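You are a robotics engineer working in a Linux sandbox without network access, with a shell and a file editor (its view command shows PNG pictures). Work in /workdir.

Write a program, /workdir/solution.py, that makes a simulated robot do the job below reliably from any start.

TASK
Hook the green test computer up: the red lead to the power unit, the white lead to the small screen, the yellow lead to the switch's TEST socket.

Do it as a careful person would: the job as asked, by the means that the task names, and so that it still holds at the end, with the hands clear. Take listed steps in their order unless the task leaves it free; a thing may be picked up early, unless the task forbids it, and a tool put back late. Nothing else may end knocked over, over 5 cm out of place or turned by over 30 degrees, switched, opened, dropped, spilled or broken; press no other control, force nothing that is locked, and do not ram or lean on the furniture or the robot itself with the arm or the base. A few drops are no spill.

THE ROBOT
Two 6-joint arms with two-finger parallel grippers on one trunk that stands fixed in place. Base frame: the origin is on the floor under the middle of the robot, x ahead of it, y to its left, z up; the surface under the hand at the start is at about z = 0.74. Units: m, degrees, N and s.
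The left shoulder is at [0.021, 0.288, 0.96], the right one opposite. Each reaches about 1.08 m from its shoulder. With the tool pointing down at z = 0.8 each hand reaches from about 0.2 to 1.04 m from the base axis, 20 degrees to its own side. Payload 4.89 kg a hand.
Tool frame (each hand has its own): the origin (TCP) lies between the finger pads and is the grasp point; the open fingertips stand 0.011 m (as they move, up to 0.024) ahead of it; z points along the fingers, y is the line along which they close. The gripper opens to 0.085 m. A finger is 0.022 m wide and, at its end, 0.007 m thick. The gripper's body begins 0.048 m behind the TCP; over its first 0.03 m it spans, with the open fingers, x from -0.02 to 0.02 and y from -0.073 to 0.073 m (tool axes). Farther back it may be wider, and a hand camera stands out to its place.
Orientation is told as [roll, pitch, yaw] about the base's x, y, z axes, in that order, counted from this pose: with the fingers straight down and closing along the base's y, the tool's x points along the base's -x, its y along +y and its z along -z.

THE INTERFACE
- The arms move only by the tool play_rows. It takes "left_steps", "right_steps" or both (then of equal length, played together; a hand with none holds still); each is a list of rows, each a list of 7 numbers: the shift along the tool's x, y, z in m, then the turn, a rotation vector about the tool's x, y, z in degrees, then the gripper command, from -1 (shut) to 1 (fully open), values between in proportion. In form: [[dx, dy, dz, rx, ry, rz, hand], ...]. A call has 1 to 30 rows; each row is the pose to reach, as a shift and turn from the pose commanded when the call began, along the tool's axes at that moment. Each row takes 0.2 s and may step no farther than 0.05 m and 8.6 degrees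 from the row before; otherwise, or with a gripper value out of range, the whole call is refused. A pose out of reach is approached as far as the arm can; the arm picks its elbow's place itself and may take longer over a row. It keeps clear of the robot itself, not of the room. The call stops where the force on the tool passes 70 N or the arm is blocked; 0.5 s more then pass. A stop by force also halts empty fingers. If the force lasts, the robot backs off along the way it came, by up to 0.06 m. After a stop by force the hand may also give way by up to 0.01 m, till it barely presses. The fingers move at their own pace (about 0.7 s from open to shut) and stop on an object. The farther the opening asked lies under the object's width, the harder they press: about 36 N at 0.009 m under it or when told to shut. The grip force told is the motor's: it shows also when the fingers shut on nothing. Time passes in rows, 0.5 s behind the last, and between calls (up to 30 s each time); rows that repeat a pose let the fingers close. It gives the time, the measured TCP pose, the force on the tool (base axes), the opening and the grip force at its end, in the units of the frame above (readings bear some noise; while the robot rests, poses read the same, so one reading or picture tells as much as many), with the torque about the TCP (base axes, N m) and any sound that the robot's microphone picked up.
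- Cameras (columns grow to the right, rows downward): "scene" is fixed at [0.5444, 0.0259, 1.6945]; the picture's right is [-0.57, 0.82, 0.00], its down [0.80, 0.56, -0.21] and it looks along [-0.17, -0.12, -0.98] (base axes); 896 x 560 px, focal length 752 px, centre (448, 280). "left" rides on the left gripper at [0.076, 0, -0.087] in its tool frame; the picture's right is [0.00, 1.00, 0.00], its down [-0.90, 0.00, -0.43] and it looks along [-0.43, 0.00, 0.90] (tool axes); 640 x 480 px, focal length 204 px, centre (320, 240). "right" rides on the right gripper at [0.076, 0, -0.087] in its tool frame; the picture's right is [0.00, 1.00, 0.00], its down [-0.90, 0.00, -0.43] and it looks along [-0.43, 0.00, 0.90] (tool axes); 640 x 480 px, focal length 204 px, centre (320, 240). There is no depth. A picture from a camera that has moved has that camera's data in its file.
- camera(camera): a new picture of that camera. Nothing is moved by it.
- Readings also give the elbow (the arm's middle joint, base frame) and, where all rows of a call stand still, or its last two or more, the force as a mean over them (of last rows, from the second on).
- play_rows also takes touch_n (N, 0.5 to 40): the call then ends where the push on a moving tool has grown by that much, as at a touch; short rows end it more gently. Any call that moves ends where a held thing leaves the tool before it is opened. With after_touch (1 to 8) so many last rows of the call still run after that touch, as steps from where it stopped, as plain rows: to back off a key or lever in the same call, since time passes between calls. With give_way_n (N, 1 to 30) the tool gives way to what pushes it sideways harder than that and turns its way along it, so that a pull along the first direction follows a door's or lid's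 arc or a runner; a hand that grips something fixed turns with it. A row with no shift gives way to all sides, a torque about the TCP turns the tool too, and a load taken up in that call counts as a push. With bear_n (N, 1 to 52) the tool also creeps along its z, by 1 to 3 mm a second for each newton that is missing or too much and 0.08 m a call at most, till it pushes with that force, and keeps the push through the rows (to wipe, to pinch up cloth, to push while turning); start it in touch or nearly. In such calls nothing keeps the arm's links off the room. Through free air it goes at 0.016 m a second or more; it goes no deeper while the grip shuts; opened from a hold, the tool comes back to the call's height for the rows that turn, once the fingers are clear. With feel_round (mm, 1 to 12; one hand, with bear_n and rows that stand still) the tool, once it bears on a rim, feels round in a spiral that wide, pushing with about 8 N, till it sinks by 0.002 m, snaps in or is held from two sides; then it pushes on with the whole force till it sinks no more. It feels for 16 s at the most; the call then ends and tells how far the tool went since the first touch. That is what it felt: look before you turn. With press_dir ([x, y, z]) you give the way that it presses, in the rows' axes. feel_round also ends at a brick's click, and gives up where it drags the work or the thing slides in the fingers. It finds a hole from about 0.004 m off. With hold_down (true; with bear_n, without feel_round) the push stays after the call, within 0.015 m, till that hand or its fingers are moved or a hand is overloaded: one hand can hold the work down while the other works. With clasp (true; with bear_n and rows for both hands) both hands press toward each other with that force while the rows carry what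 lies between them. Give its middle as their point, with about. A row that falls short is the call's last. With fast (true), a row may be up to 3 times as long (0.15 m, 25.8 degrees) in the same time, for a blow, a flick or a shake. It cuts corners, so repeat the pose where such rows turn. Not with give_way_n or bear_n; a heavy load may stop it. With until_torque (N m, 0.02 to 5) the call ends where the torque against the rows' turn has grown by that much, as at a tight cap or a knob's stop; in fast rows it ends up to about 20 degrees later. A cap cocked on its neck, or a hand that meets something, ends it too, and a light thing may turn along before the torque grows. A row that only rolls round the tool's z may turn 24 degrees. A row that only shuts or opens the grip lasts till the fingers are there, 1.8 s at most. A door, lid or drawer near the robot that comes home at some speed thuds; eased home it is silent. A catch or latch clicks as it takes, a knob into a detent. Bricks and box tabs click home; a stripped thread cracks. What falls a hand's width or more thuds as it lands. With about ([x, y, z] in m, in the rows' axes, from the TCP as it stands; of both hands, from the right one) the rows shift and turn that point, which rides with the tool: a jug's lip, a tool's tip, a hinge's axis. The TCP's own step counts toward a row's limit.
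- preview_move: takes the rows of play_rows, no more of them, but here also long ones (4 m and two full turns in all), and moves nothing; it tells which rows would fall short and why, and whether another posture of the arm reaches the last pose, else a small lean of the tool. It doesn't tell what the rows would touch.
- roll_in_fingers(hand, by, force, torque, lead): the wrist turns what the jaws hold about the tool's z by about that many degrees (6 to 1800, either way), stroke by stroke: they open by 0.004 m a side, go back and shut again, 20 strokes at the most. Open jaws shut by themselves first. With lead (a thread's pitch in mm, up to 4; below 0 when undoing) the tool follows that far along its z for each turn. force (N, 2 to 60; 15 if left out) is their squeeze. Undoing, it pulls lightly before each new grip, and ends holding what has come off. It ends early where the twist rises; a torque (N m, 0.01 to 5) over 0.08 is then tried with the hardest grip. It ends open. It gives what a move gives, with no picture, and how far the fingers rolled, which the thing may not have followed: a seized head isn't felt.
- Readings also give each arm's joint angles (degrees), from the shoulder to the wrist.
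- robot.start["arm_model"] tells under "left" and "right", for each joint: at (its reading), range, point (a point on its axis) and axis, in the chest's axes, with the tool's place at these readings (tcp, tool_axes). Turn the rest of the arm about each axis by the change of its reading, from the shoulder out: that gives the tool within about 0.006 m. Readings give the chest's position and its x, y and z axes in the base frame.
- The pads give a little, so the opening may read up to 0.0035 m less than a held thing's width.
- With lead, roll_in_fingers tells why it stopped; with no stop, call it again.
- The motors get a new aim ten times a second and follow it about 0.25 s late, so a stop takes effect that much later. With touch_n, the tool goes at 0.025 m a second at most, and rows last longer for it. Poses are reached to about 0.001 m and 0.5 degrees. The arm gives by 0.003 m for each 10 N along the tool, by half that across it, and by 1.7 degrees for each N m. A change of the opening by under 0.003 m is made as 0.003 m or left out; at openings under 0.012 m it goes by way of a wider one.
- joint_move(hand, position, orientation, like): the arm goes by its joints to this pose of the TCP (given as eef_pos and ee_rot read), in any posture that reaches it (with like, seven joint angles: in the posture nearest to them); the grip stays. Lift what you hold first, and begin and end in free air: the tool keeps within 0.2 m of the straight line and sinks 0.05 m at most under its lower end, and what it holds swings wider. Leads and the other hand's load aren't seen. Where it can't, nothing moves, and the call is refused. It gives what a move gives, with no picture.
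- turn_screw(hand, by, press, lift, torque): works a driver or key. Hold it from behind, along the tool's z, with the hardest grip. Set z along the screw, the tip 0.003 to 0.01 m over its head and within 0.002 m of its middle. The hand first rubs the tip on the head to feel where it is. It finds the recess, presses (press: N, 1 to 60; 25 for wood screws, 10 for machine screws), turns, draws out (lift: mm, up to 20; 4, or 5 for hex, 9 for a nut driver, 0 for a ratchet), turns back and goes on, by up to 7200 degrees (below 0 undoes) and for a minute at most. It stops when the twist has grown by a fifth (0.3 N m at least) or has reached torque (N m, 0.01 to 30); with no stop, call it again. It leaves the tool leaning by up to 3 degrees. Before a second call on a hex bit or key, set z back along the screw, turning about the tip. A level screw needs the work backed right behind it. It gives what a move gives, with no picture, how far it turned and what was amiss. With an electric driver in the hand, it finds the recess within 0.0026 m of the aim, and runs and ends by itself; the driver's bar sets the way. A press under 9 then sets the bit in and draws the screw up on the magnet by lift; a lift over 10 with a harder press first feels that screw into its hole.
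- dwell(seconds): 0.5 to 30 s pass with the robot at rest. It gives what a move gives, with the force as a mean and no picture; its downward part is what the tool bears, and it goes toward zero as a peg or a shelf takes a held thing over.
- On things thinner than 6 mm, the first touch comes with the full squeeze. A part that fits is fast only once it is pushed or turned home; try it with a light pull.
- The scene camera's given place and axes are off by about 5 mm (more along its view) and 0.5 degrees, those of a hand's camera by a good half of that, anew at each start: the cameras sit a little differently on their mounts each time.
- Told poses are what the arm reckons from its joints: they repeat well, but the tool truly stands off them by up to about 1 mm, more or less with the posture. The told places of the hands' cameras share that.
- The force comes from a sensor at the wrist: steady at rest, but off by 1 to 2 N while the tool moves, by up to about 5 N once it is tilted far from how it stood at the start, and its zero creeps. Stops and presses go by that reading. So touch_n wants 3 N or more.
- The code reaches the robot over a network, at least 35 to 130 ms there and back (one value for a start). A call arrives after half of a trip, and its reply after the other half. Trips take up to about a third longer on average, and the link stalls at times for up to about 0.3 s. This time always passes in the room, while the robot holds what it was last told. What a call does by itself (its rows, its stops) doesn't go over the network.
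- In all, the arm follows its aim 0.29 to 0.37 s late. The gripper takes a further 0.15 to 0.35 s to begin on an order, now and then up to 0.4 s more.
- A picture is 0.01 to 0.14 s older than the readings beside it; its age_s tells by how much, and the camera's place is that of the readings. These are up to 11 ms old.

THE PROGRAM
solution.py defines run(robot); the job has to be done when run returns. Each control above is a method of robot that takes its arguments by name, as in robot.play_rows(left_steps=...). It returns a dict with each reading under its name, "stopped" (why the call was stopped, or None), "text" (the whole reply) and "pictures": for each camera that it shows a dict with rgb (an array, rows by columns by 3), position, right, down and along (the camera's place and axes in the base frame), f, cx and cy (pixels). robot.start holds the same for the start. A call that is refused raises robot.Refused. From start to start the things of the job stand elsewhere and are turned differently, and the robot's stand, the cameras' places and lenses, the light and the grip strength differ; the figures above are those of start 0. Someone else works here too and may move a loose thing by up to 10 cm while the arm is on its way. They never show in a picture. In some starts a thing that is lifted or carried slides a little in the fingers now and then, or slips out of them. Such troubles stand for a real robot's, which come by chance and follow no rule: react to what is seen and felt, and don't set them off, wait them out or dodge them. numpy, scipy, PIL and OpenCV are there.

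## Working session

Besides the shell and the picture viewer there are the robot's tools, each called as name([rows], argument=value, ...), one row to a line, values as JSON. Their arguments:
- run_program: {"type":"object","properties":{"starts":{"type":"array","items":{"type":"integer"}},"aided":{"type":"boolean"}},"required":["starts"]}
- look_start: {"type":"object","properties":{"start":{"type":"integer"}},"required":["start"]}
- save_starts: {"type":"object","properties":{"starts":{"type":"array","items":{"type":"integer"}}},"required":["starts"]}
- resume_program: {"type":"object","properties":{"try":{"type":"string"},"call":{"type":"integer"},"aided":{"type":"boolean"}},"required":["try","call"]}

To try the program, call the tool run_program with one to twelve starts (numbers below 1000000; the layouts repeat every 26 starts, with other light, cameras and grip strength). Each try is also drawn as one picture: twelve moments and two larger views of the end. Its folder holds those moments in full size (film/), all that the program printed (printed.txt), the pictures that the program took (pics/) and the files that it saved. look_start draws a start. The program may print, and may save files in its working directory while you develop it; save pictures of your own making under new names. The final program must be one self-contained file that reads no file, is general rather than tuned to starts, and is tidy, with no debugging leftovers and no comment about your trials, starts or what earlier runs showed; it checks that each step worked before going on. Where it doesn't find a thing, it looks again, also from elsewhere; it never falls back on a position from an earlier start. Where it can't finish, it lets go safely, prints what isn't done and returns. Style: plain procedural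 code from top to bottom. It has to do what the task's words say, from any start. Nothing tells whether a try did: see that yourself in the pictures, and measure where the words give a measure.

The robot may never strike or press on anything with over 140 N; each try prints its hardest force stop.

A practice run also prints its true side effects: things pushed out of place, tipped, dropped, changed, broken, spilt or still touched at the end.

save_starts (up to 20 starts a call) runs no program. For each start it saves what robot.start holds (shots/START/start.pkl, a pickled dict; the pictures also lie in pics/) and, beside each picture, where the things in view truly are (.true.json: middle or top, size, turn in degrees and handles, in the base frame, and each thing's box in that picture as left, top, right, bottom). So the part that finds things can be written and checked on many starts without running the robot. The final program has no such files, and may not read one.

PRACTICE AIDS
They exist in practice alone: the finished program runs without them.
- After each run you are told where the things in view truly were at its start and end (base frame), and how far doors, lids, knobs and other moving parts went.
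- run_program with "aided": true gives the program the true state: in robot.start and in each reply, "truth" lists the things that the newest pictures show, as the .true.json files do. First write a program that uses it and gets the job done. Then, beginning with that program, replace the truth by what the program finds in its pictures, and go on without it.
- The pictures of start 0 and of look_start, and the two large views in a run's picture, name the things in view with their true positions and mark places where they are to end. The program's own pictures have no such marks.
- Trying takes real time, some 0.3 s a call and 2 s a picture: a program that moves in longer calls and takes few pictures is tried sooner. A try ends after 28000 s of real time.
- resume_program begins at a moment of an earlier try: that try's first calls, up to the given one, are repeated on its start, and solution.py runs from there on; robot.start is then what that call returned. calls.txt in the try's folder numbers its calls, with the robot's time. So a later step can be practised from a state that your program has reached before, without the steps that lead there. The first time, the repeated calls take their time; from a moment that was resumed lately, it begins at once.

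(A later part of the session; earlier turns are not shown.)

View /workdir/tmp/m0.png

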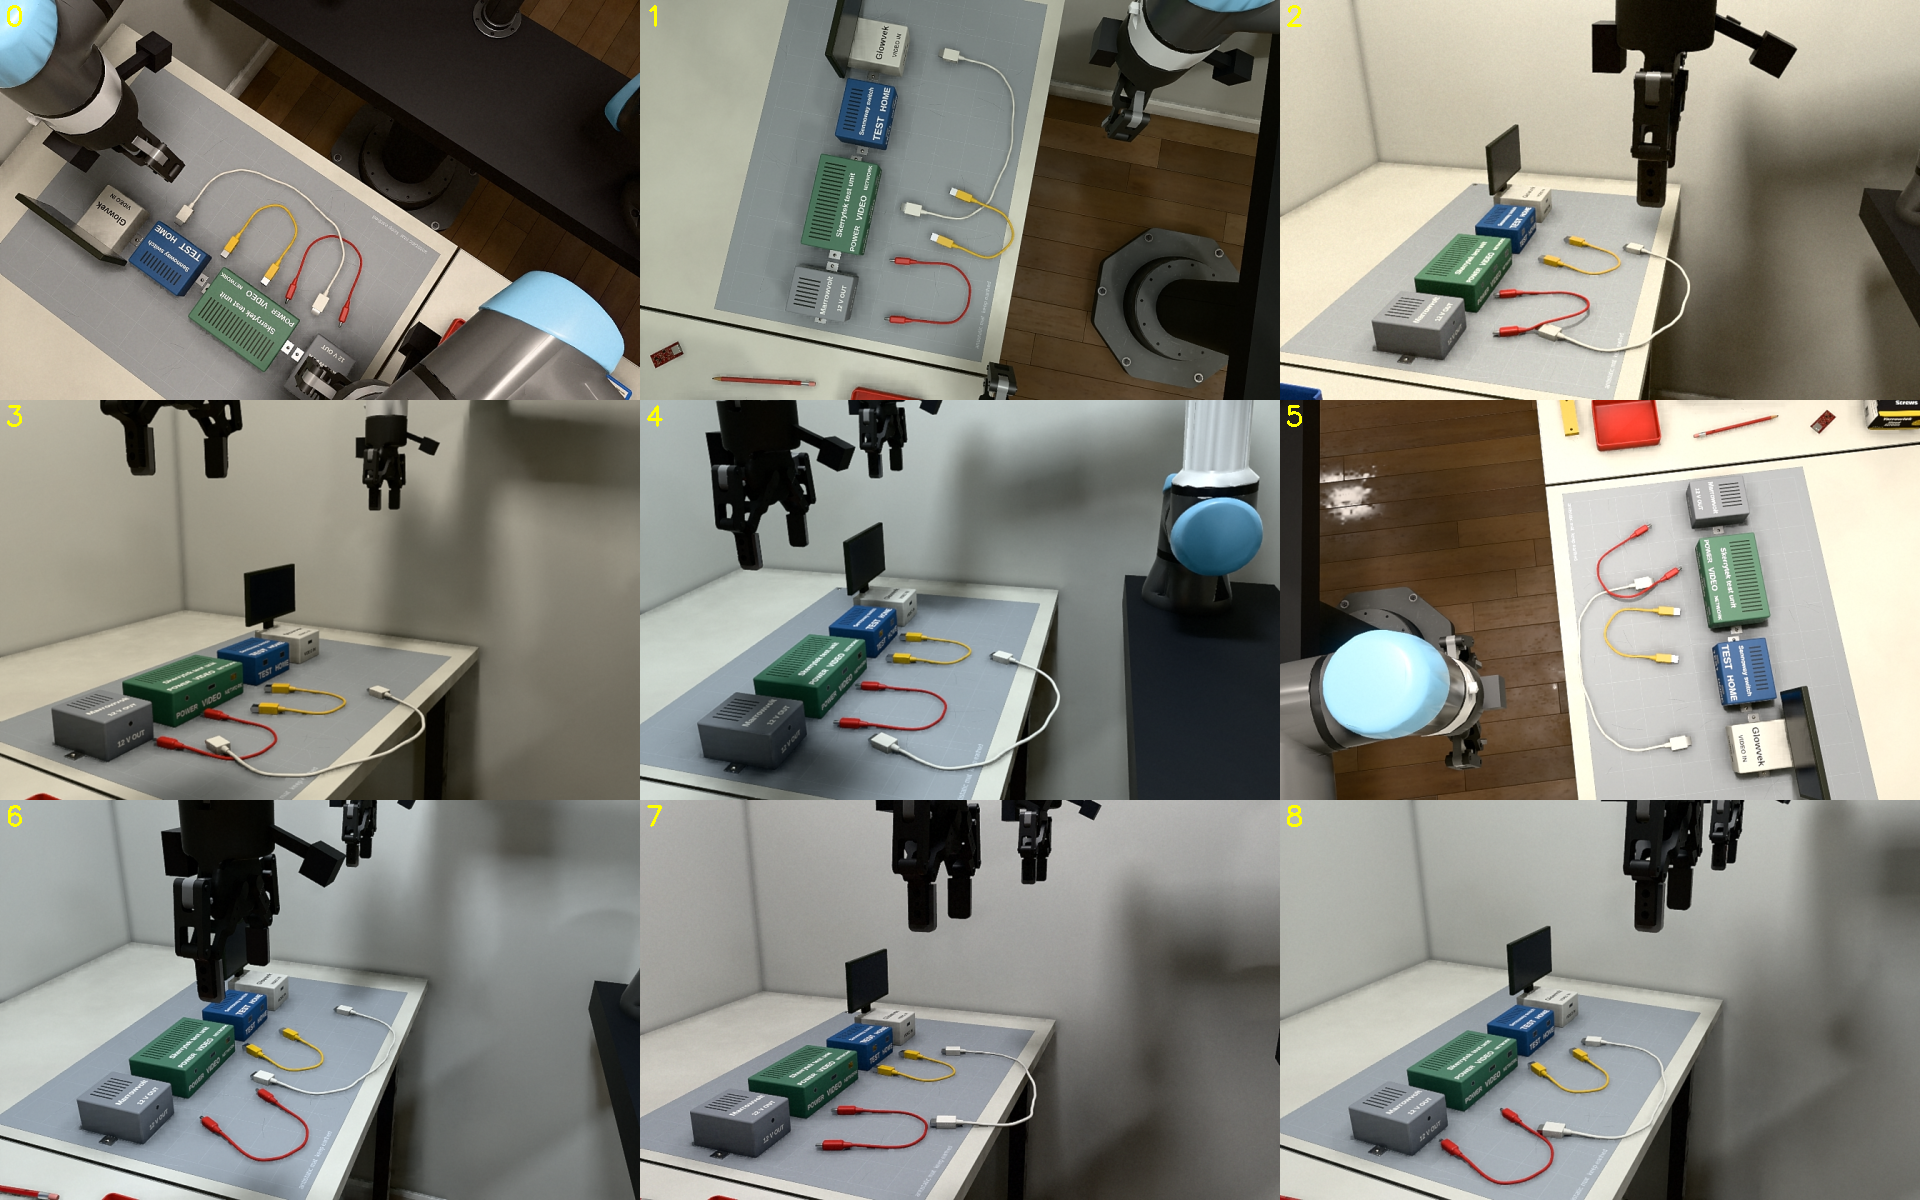

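View /workdir/tmp/m1.png

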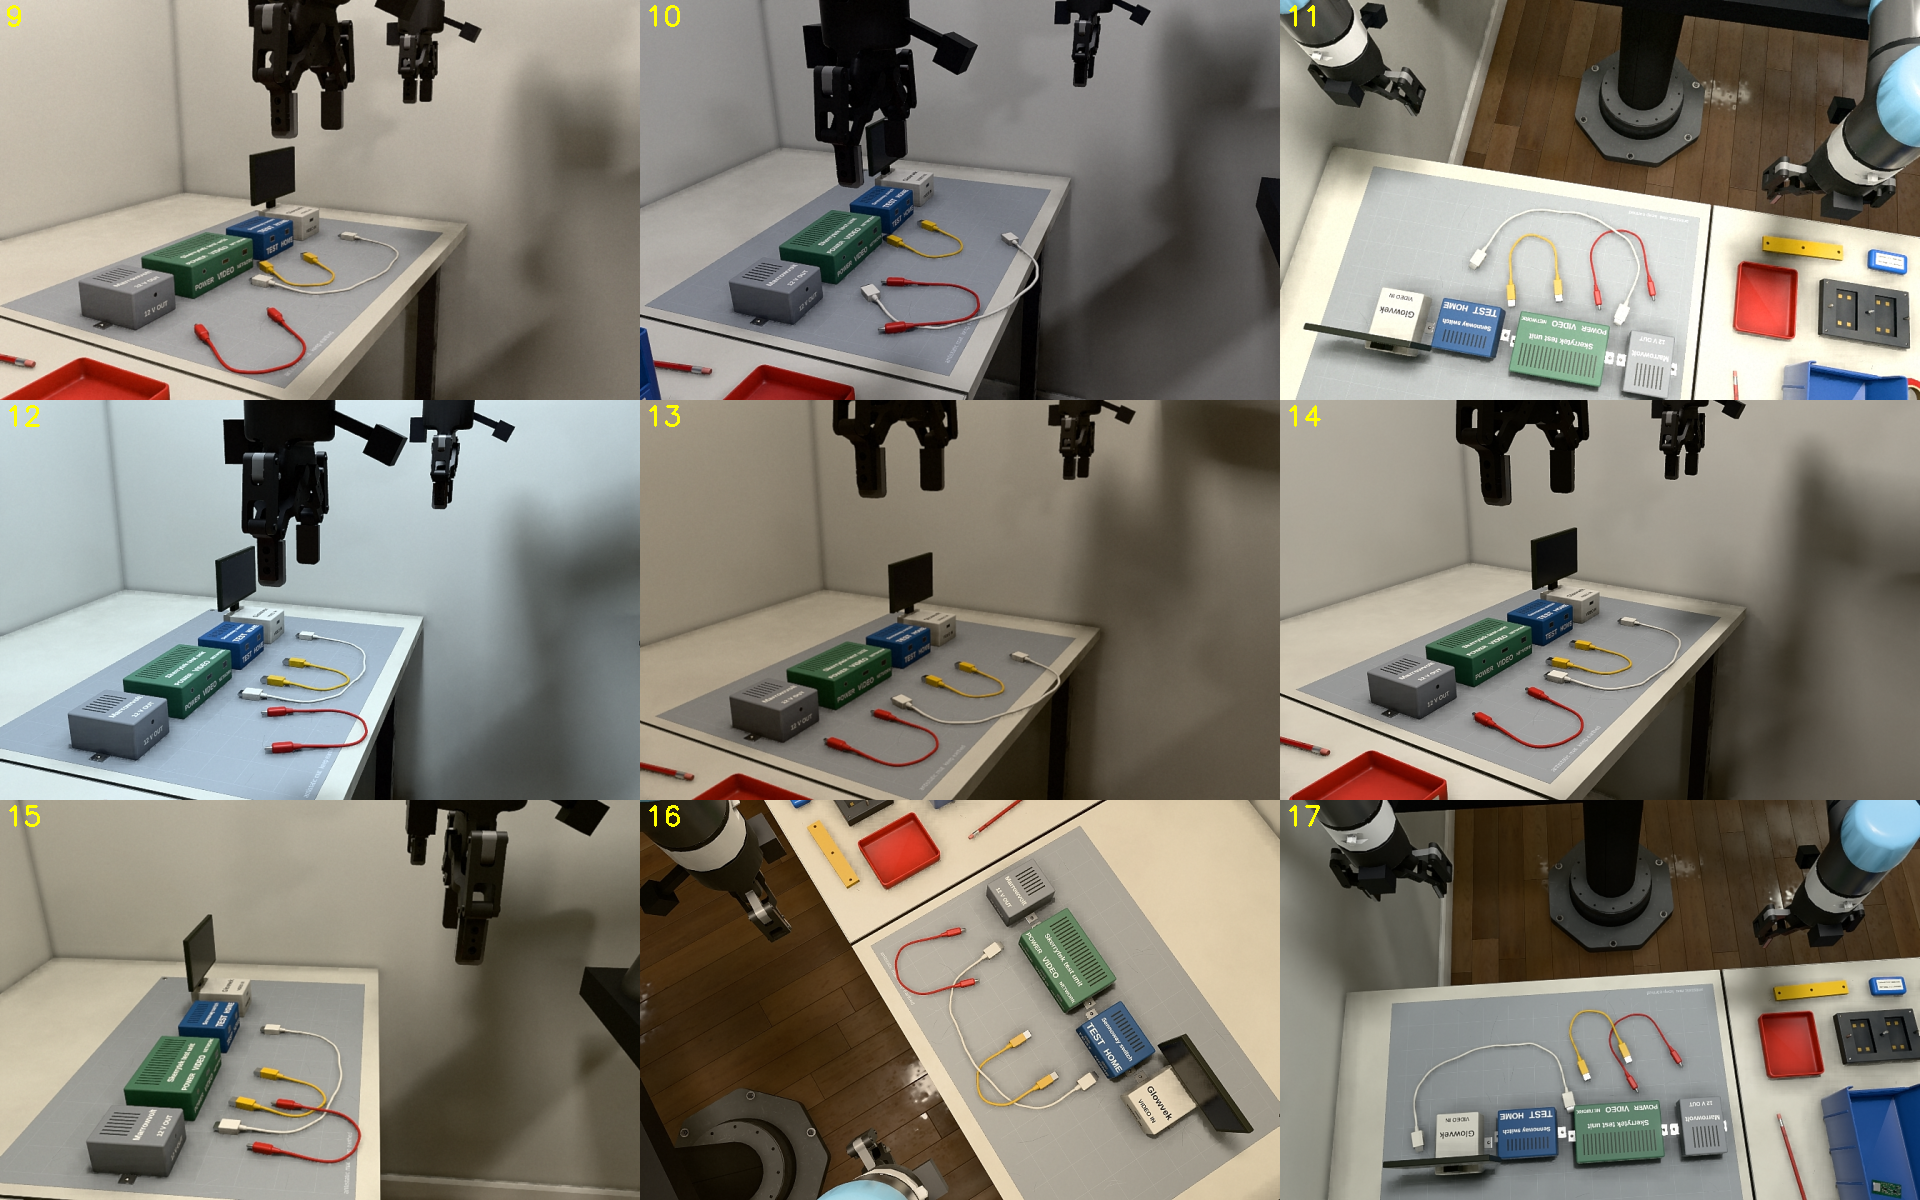

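View /workdir/tmp/m2.png

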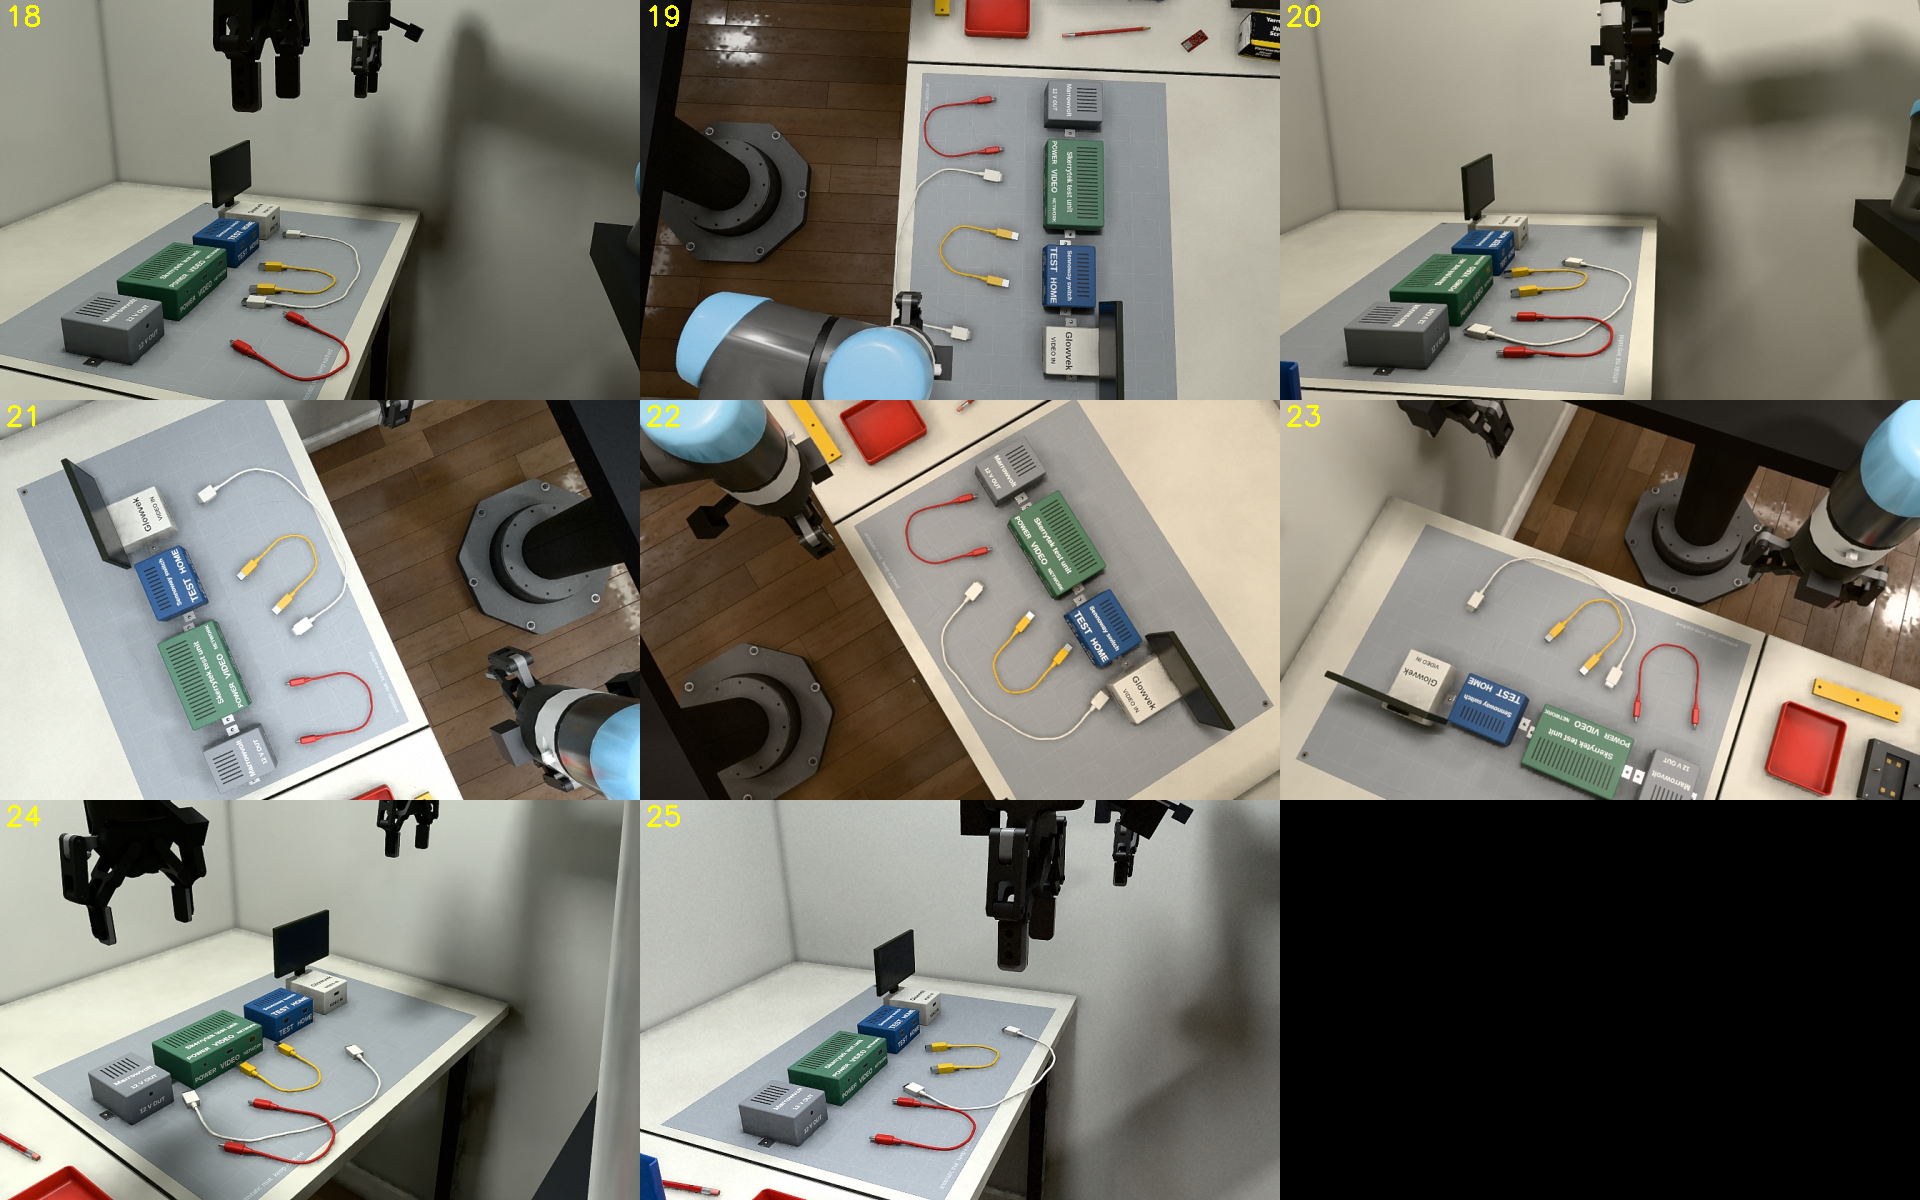

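```bash
cd /workdir; cat > tmp/z.py <<'E'
import pickle, numpy as np, cv2, json
from PIL import Image
d=pickle.load(open(f'shots/24/start.pkl','rb'))
im=d['pictures']['scene']['rgb'][200:540,100:580]
Image.fromarray(cv2.resize(im,None,fx=3,fy=3,interpolation=cv2.INTER_CUBIC)).save('tmp/z.png')
E
python3 tmp/z.py
```

```text
(no output)
```

View /workdir/tmp/z.png

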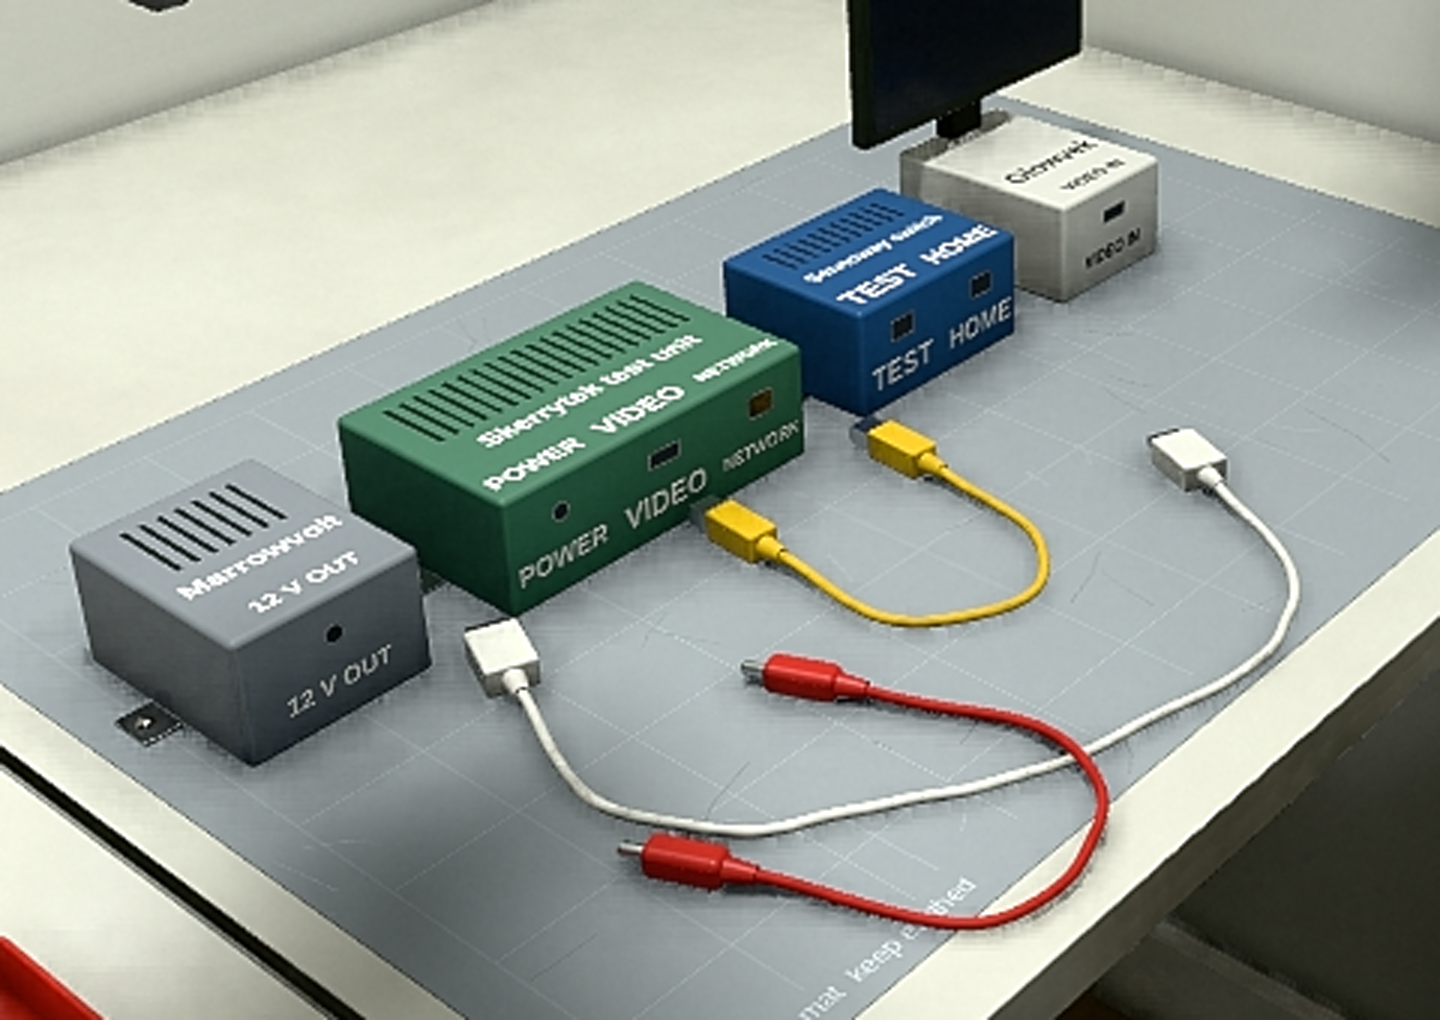

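look_start(start=24)

```text
time: 0.0
left_eef_pos: [0.5438, 0.1366, 1.0674]
left_ee_rot: [0.0, 0.0, 0.0]
left_ft_force: [0.0, 0.0, 0.0]
left_torque: [0.0, 0.0, 0.0]
left_finger_gap: 0.0851
left_finger_force: 0.0
left_joint angles: [16.5, 8.0, 0.0, 92.6, 100.5, 90.0, 16.5]
left_elbow: [0.1138, 0.3971, 1.3811]
right_eef_pos: [0.5189, -0.3394, 1.0814]
right_ee_rot: [0.0, 0.0, 0.0]
right_ft_force: [0.0, 0.0, 0.0]
right_torque: [0.0, 0.0, 0.0]
right_finger_gap: 0.0851
right_finger_force: 0.0
right_joint angles: [-6.7, -5.5, 0.0, 104.3, 98.7, 90.0, -6.7]
right_elbow: [0.02, -0.408, 1.383]
chest position: [-0.0, 0.0, 0.9599]
chest axes: [[1.0, 0.0, 0.0], [0.0, 1.0, 0.0], [0.0, 0.0, 1.0]]
pictures: runs/003_start24/pics/000_scene.png, runs/003_start24/pics/000_right.png, runs/003_start24/pics/000_left.png
```

```bash
cd /workdir; mkdir -p dev; cat > dev/base.py <<'E'
import pickle, time
import numpy as np
from scipy.spatial.transform import Rotation as Rot
R0 = np.diag([-1.0, 1.0, -1.0])
def rot(roll=0, pitch=0, yaw=0):
    return Rot.from_euler('xyz', [roll, pitch, yaw], degrees=True).as_matrix() @ R0
S = {}
LOG = []
def note(r):
    S.update({k: v for k, v in r.items() if k != 'pictures'})
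    return r
def pose(h):
    return np.array(S[h + '_eef_pos'], float), rot(*S[h + '_ee_rot'])
GRIP = {'left': 1.0, 'right': 1.0}
def rows_to(h, p, R, step=0.04, turn=7.0, grip=None, hold=1):
    p0, Ra = pose(h)
    d = Ra.T @ (np.array(p) - p0)
    rv = Rot.from_matrix(Ra.T @ R).as_rotvec(degrees=True)
    n = int(max(1, np.ceil(np.linalg.norm(d) / step), np.ceil(np.linalg.norm(rv) / turn)))
    if grip is not None: GRIP[h] = grip
    rows = [[*(d * k / n), *(rv * k / n), GRIP[h]] for k in range(1, n + 1)]
    rows += [rows[-1]] * hold
    return [[float(v) for v in r] for r in rows]
def move(robot, h, p, R, step=0.04, turn=7.0, grip=None, hold=1, **kw):
    return note(robot.play_rows(**{h + '_steps': rows_to(h, p, R, step, turn, grip, hold)}, **kw))
def snap(robot, cam, tag=''):
    r = robot.camera(camera=cam)
    note(r)
    LOG.append(dict(tag=tag, cam=cam, pic=r['pictures'][cam], S=dict(S), truth=r.get('truth')))
    return r['pictures'][cam]
def dump():
    pickle.dump(LOG, open('log.pkl', 'wb'))
E
cat > dev/e1.py <<'E'
def run(robot):
    note(robot.start)
    print(robot.start.keys())
    r = move(robot, 'left', [0.45, 0.35, 1.1], rot())
    print(r.keys(), r['pictures'].keys()); print(r['text'])
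    r = move(robot, 'right', [0.48, -0.1, 0.9], rot())
    print(r['text'])
    r = robot.camera(camera='right'); print(r.keys(), r['text'])
    snap(robot, 'scene')
    snap(robot, 'right')
    for y in [-0.26, -0.16, -0.06, 0.02, 0.1]:
        move(robot, 'right', [0.54, y, 0.82], rot())
        print(S['right_eef_pos'], S['right_ee_rot'])
        snap(robot, 'right')
    for y in [0.1, 0.02, -0.06, -0.16, -0.26]:
        move(robot, 'right', [0.60, y, 0.83], rot(0, -25, 0))
        print(S['right_eef_pos'], S['right_ee_rot'])
        snap(robot, 'right')
    snap(robot, 'scene')
    snap(robot, 'left')
    move(robot, 'right', [0.45, -0.2, 0.9], rot())
    for g in [0.0, -0.5, -0.7, -1]:
        move(robot, 'right', [0.45, -0.2, 0.9], rot(), grip=g, hold=5)
        print(g, S['right_finger_gap'])
        snap(robot, 'right')
    dump()
E
cat dev/base.py dev/e1.py > solution.py
```

```text
(no output)
```

run_program(starts=[0], aided=true)

```text
start 0: the program ran to its end; ended at 32 s after 36 calls; force stops 0; side effects: none; picture: runs/004_start0/film.png
truly, at the start (base frame, m): red lead middle [0.446, 0.004, 0.743]; red plug middle [0.519, 0.073, 0.746], turned -75.0 degrees; red plug middle [0.539, -0.025, 0.746], turned -77.0 degrees; white lead middle [0.421, -0.122, 0.743]; white plug middle [0.525, 0.028, 0.746], turned -85.0 degrees; white plug middle [0.535, -0.261, 0.746], turned -89.0 degrees; yellow lead middle [0.456, -0.117, 0.743]; yellow plug middle [0.533, -0.073, 0.746], turned -89.0 degrees; yellow plug middle [0.534, -0.159, 0.746], turned -89.0 degrees; pencil middle [0.685, 0.255, 0.744], turned 8.0 degrees; red tray middle [0.47, 0.285, 0.753], turned -90.0 degrees; parts bin middle [0.69, 0.4, 0.802], turned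 -90.0 degrees
truly, at the end (base frame, m): red lead middle [0.446, 0.004, 0.743]; red plug middle [0.519, 0.073, 0.746], turned -75.0 degrees; red plug middle [0.539, -0.025, 0.746], turned -77.0 degrees; white lead middle [0.421, -0.122, 0.743]; white plug middle [0.525, 0.028, 0.746], turned -85.0 degrees; white plug middle [0.535, -0.261, 0.746], turned -89.0 degrees; yellow lead middle [0.456, -0.117, 0.743]; yellow plug middle [0.533, -0.073, 0.746], turned -89.0 degrees; yellow plug middle [0.534, -0.159, 0.746], turned -89.0 degrees; red tray middle [0.47, 0.285, 0.753], turned -90.0 degrees; battery unit case middle [0.465, 0.46, 0.765], turned -90.0 degrees; yellow clamp bar middle [0.36, 0.35, 0.745], turned -88.0 degrees; blue battery middle [0.362, 0.505, 0.749], turned -2.0 degrees; parts bin middle [0.69, 0.4, 0.802], turned -90.0 degrees; insulating tape middle [0.595, 0.54, 0.749], turned -90.0 degrees; pencil middle [0.685, 0.255, 0.744], turned 8.0 degrees
uth', 'pictures', 'arm_model'])
dict_keys(['stopped', 'text', 'time', 'left_eef_pos', 'left_ee_rot', 'left_ft_force', 'left_torque', 'left_finger_gap', 'left_finger_force', 'left_joint angles', 'left_elbow', 'right_eef_pos', 'right_ee_rot', 'right_ft_force', 'right_torque', 'right_finger_gap', 'right_finger_force', 'right_joint angles', 'right_elbow', "left joints allow a turn about the tool's z of", 'chest position', 'chest axes', 'truth', 'pictures']) dict_keys([])
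time: 2.3
left_eef_pos: [0.4501, 0.3494, 1.0997]
left_ee_rot: [-0.1, -0.1, 0.0]
left_ft_force: [0.4, -0.2, 0.6]
left_torque: [0.03, 0.05, 0.0]
left_finger_gap: 0.0853
left_finger_force: 0.0
left_joint angles: [-9.6, -16.2, 0.0, 110.1, 93.9, 89.9, -9.6]
left_elbow: [-0.0559, 0.3931, 1.368]
right_eef_pos: [0.5048, -0.243, 1.1057]
right_ee_rot: [0.1, 0.0, 0.0]
right_ft_force: [0.6, -0.2, 0.2]
right_torque: [0.03, 0.09, 0.01]
right_finger_gap: 0.0853
right_finger_force: 0.1
right_joint angles: [5.4, -4.2, 0.0, 99.5, 95.3, 89.9, 5.4]
right_elbow: [0.0279, -0.4159, 1.384]
left joints allow a turn about the tool's z of: [160.0, -180.0]
chest position: [-0.0001, 0.0002, 0.9601]
chest axes: [[1.0, 0.0001, 0.0], [-0.0001, 1.0, 0.0], [0.0, 0.0, 1.0]]
time: 4.7
left_eef_pos: [0.4502, 0.3494, 1.0998]
left_ee_rot: [0.0, -0.1, 0.0]
left_ft_force: [0.2, 0.1, 0.3]
left_torque: [-0.01, 0.03, 0.0]
left_finger_gap: 0.0853
left_finger_force: 0.2
left_joint angles: [-9.5, -16.2, 0.0, 110.0, 93.9, 89.9, -9.6]
left_elbow: [-0.0559, 0.3931, 1.368]
right_eef_pos: [0.4802, -0.1005, 0.9001]
right_ee_rot: [0.0, 0.0, 0.0]
right_ft_force: [0.2, -0.2, 0.2]
right_torque: [0.03, 0.02, 0.02]
right_finger_gap: 0.0853
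right_finger_force: 0.0
right_joint angles: [22.5, 12.9, 0.0, 113.5, 126.4, 90.0, 22.5]
right_elbow: [0.1449, -0.3771, 1.374]
right joints allow a turn about the tool's z of: [150.0, -190.0]
chest position: [-0.0001, 0.0002, 0.9601]
chest axes: [[1.0, 0.0, 0.0], [0.0, 1.0, 0.0], [0.0, 0.0, 1.0]]
dict_keys(['stopped', 'text', 'taken', 'truth', 'pictures']) taken
[0.5399, -0.2597, 0.8202] [0.1, 0.0, 0.0]
[0.5403, -0.1602, 0.8195] [0.0, 0.0, 0.0]
[0.5395, -0.06, 0.8193] [-0.1, 0.0, 0.0]
[0.54, 0.0199, 0.8198] [-0.1, 0.0, 0.0]
[0.5404, 0.1006, 0.8202] [-0.1, 0.0, 0.0]
[0.6, 0.0993, 0.8308] [0.1, -24.8, 0.1]
[0.5992, 0.0203, 0.8298] [0.4, -25.2, 0.0]
[0.6, -0.0599, 0.8303] [-0.3, -25.2, -0.2]
[0.5999, -0.1607, 0.8297] [0.1, -25.0, -0.3]
[0.6008, -0.2591, 0.831] [0.1, -25.0, 0.2]
0.0 0.0424
-0.5 0.0216
-0.7 0.0124
-1 0.0
```

```bash
cd /workdir; ls runs/004_start0 runs/004_start0/*/ | head -80; cat runs/004_start0/calls.txt | head -20; head -5 runs/004_start0/printed.txt
```

```text
runs/004_start0:
calls.txt
film
film.png
log.pkl
pics
printed.txt
solution.py

runs/004_start0/film/:
00_0s.png
01_5s.png
02_5s.png
03_10s.png
04_15s.png
05_15s.png
06_22s.png
07_22s.png
08_22s.png
09_28s.png
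10_28s.png
11_32s.png

runs/004_start0/pics/:
000_left.json
000_left.png
000_right.json
000_right.png
000_scene.json
000_scene.png
003_right.json
003_right.png
004_scene.json
004_scene.png
005_right.json
005_right.png
007_right.json
007_right.png
009_right.json
009_right.png
012_right.json
012_right.png
014_right.json
014_right.png
016_right.json
016_right.png
019_right.json
019_right.png
021_right.json
021_right.png
023_right.json
023_right.png
025_right.json
025_right.png
028_right.json
028_right.png
029_scene.json
029_scene.png
030_left.json
030_left.png
033_right.json
033_right.png
036_right.json
036_right.png
038_right.json
038_right.png
040_right.json
040_right.png
1 2.3 s play_rows
2 4.7 s play_rows
3 4.8 s camera
4 4.8 s camera
5 4.9 s camera
6 6.9 s play_rows
7 7.0 s camera
8 8.5 s play_rows
9 8.6 s camera
10 10.1 s play_rows
11 10.2 s camera
12 11.8 s play_rows
13 11.8 s camera
14 13.4 s play_rows
15 13.4 s camera
16 15.2 s play_rows
17 15.3 s camera
18 16.6 s play_rows
19 16.7 s camera
20 18.2 s play_rows
dict_keys(['stopped', 'text', 'time', 'left_eef_pos', 'left_ee_rot', 'left_ft_force', 'left_torque', 'left_finger_gap', 'left_finger_force', 'left_joint angles', 'left_elbow', 'right_eef_pos', 'right_ee_rot', 'right_ft_force', 'right_torque', 'right_finger_gap', 'right_finger_force', 'right_joint angles', 'right_elbow', 'chest position', 'chest axes', 'truth', 'pictures', 'arm_model'])
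dict_keys(['stopped', 'text', 'time', 'left_eef_pos', 'left_ee_rot', 'left_ft_force', 'left_torque', 'left_finger_gap', 'left_finger_force', 'left_joint angles', 'left_elbow', 'right_eef_pos', 'right_ee_rot', 'right_ft_force', 'right_torque', 'right_finger_gap', 'right_finger_force', 'right_joint angles', 'right_elbow', "left joints allow a turn about the tool's z of", 'chest position', 'chest axes', 'truth', 'pictures']) dict_keys([])
time: 2.3
left_eef_pos: [0.4501, 0.3494, 1.0997]
left_ee_rot: [-0.1, -0.1, 0.0]
```

```bash
cd /workdir; cat > dev/show.py <<'E'
import sys, pickle, numpy as np, cv2
from PIL import Image
def mont(ims, cols, path):
    h=max(i.shape[0] for i in ims); w=max(i.shape[1] for i in ims)
    ims=[np.pad(i,((0,h-i.shape[0]),(0,w-i.shape[1]),(0,0))) for i in ims]
    while len(ims)%cols: ims.append(np.zeros_like(ims[0]))
    Image.fromarray(np.vstack([np.hstack(ims[i:i+cols]) for i in range(0,len(ims),cols)])).save(path)
def up(im,k): return cv2.resize(np.ascontiguousarray(im),None,fx=k,fy=k,interpolation=cv2.INTER_CUBIC)
E
python3 -c "
import sys; sys.path.insert(0,'dev')
from show import *
L=pickle.load(open('runs/004_start0/log.pkl','rb'))
mont([L[i]['pic']['rgb'] for i in [1,2,4,6,7,9,11,15,17]],3,'tmp/a.png')
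"
```

```text
(no output)
```

View /workdir/tmp/a.png

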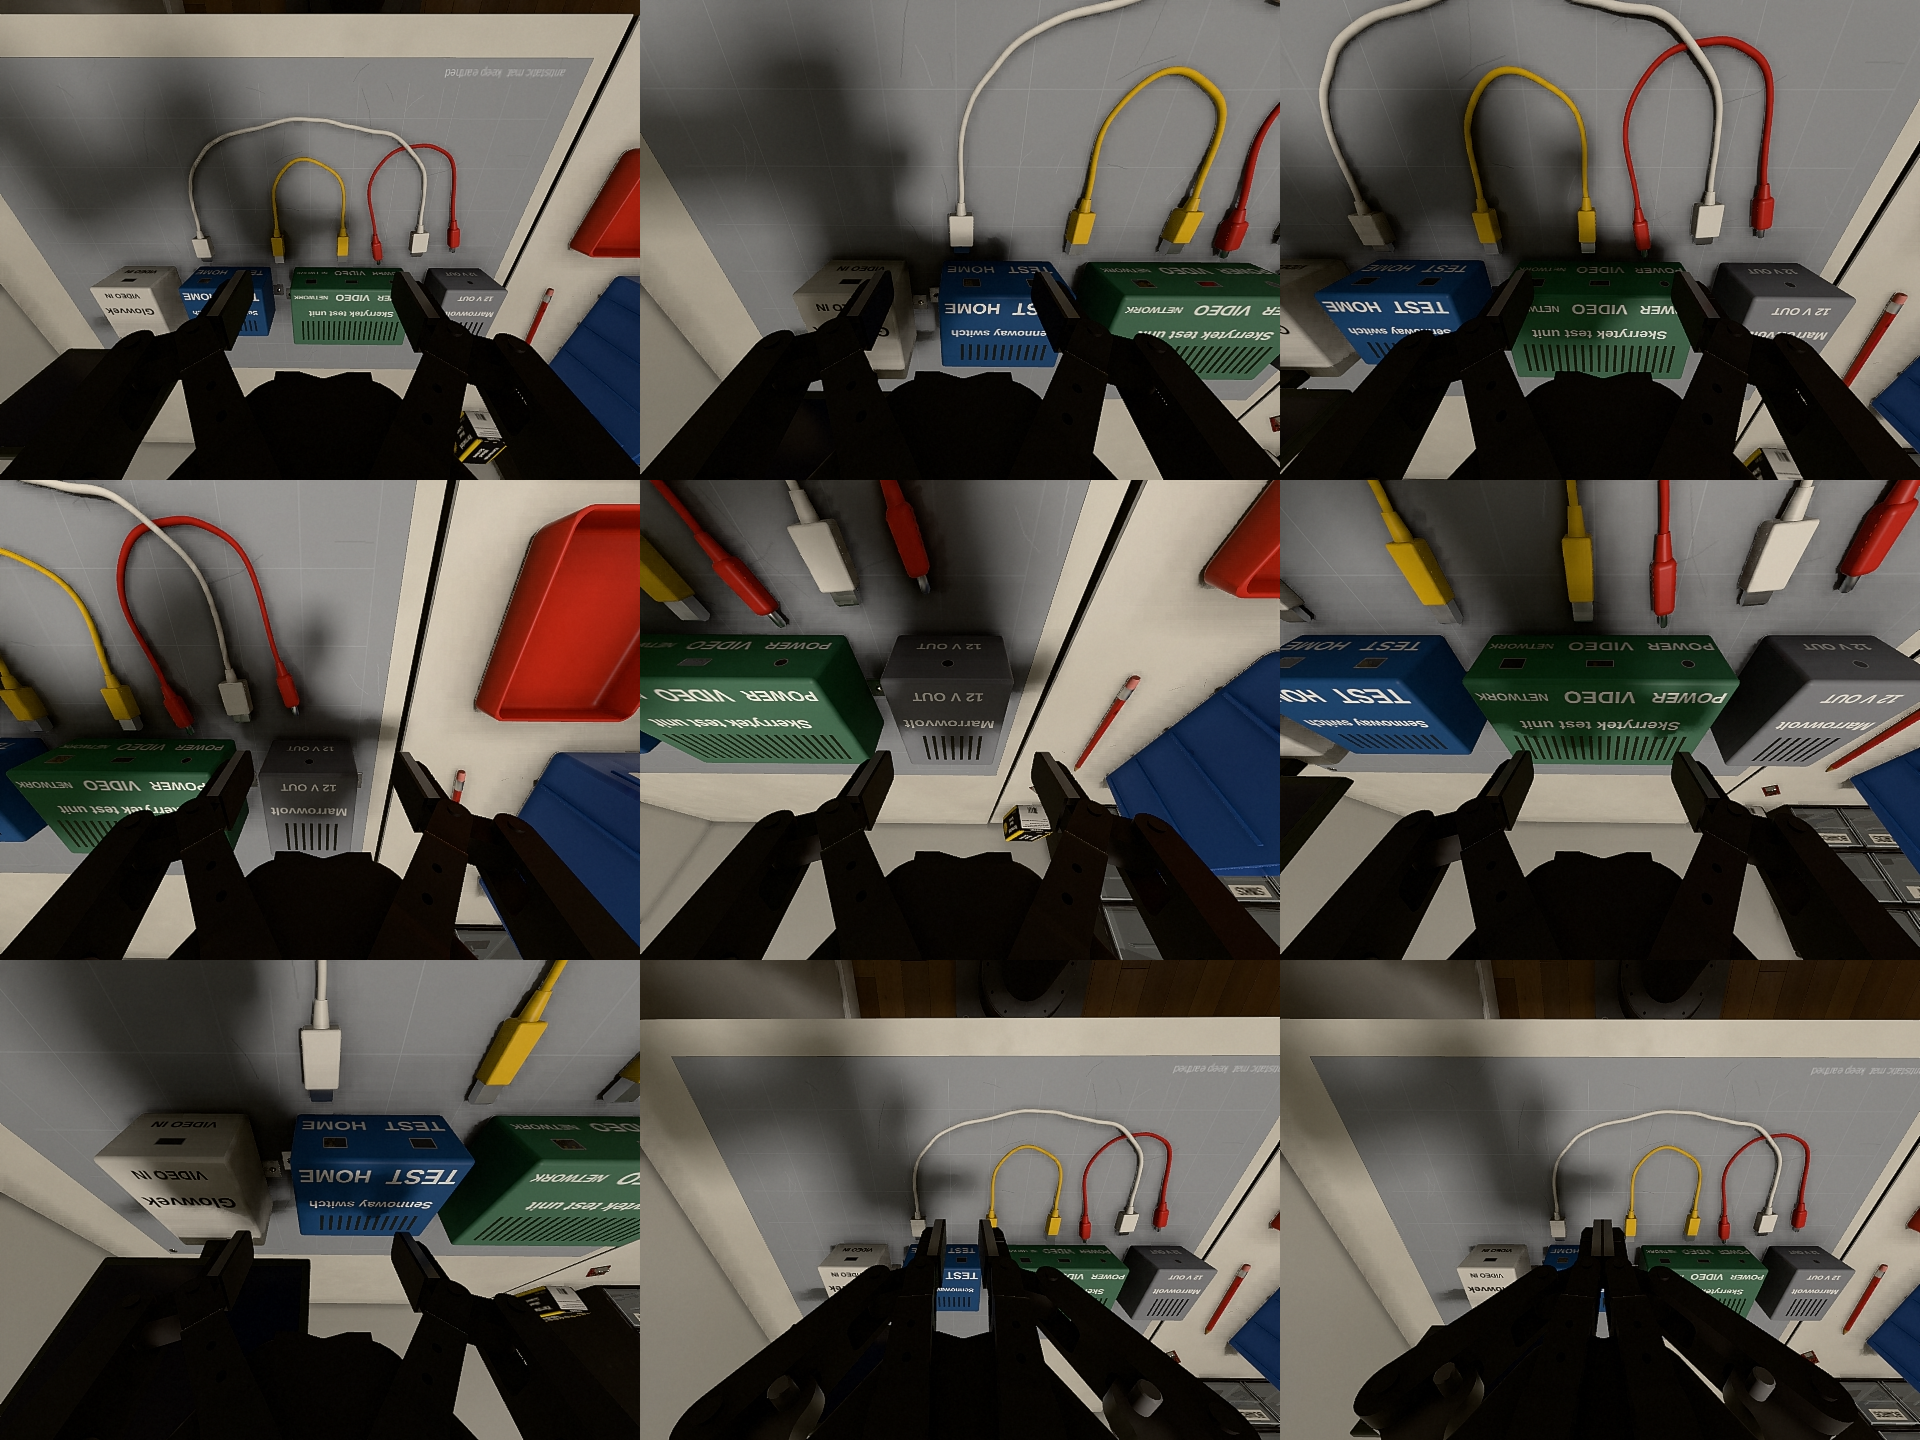

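```bash
cd /workdir; python3 -c "
import sys; sys.path.insert(0,'dev')
from show import *
L=pickle.load(open('runs/004_start0/log.pkl','rb'))
def g(im): return (255*(im/255.)**0.6).astype(np.uint8)
mont([up(g(L[9]['pic']['rgb'][0:260,60:640][::-1,::-1]),3),up(g(L[11]['pic']['rgb'][20:280,60:640][::-1,::-1]),3)],1,'tmp/a.png')
"
```

```text
(no output)
```

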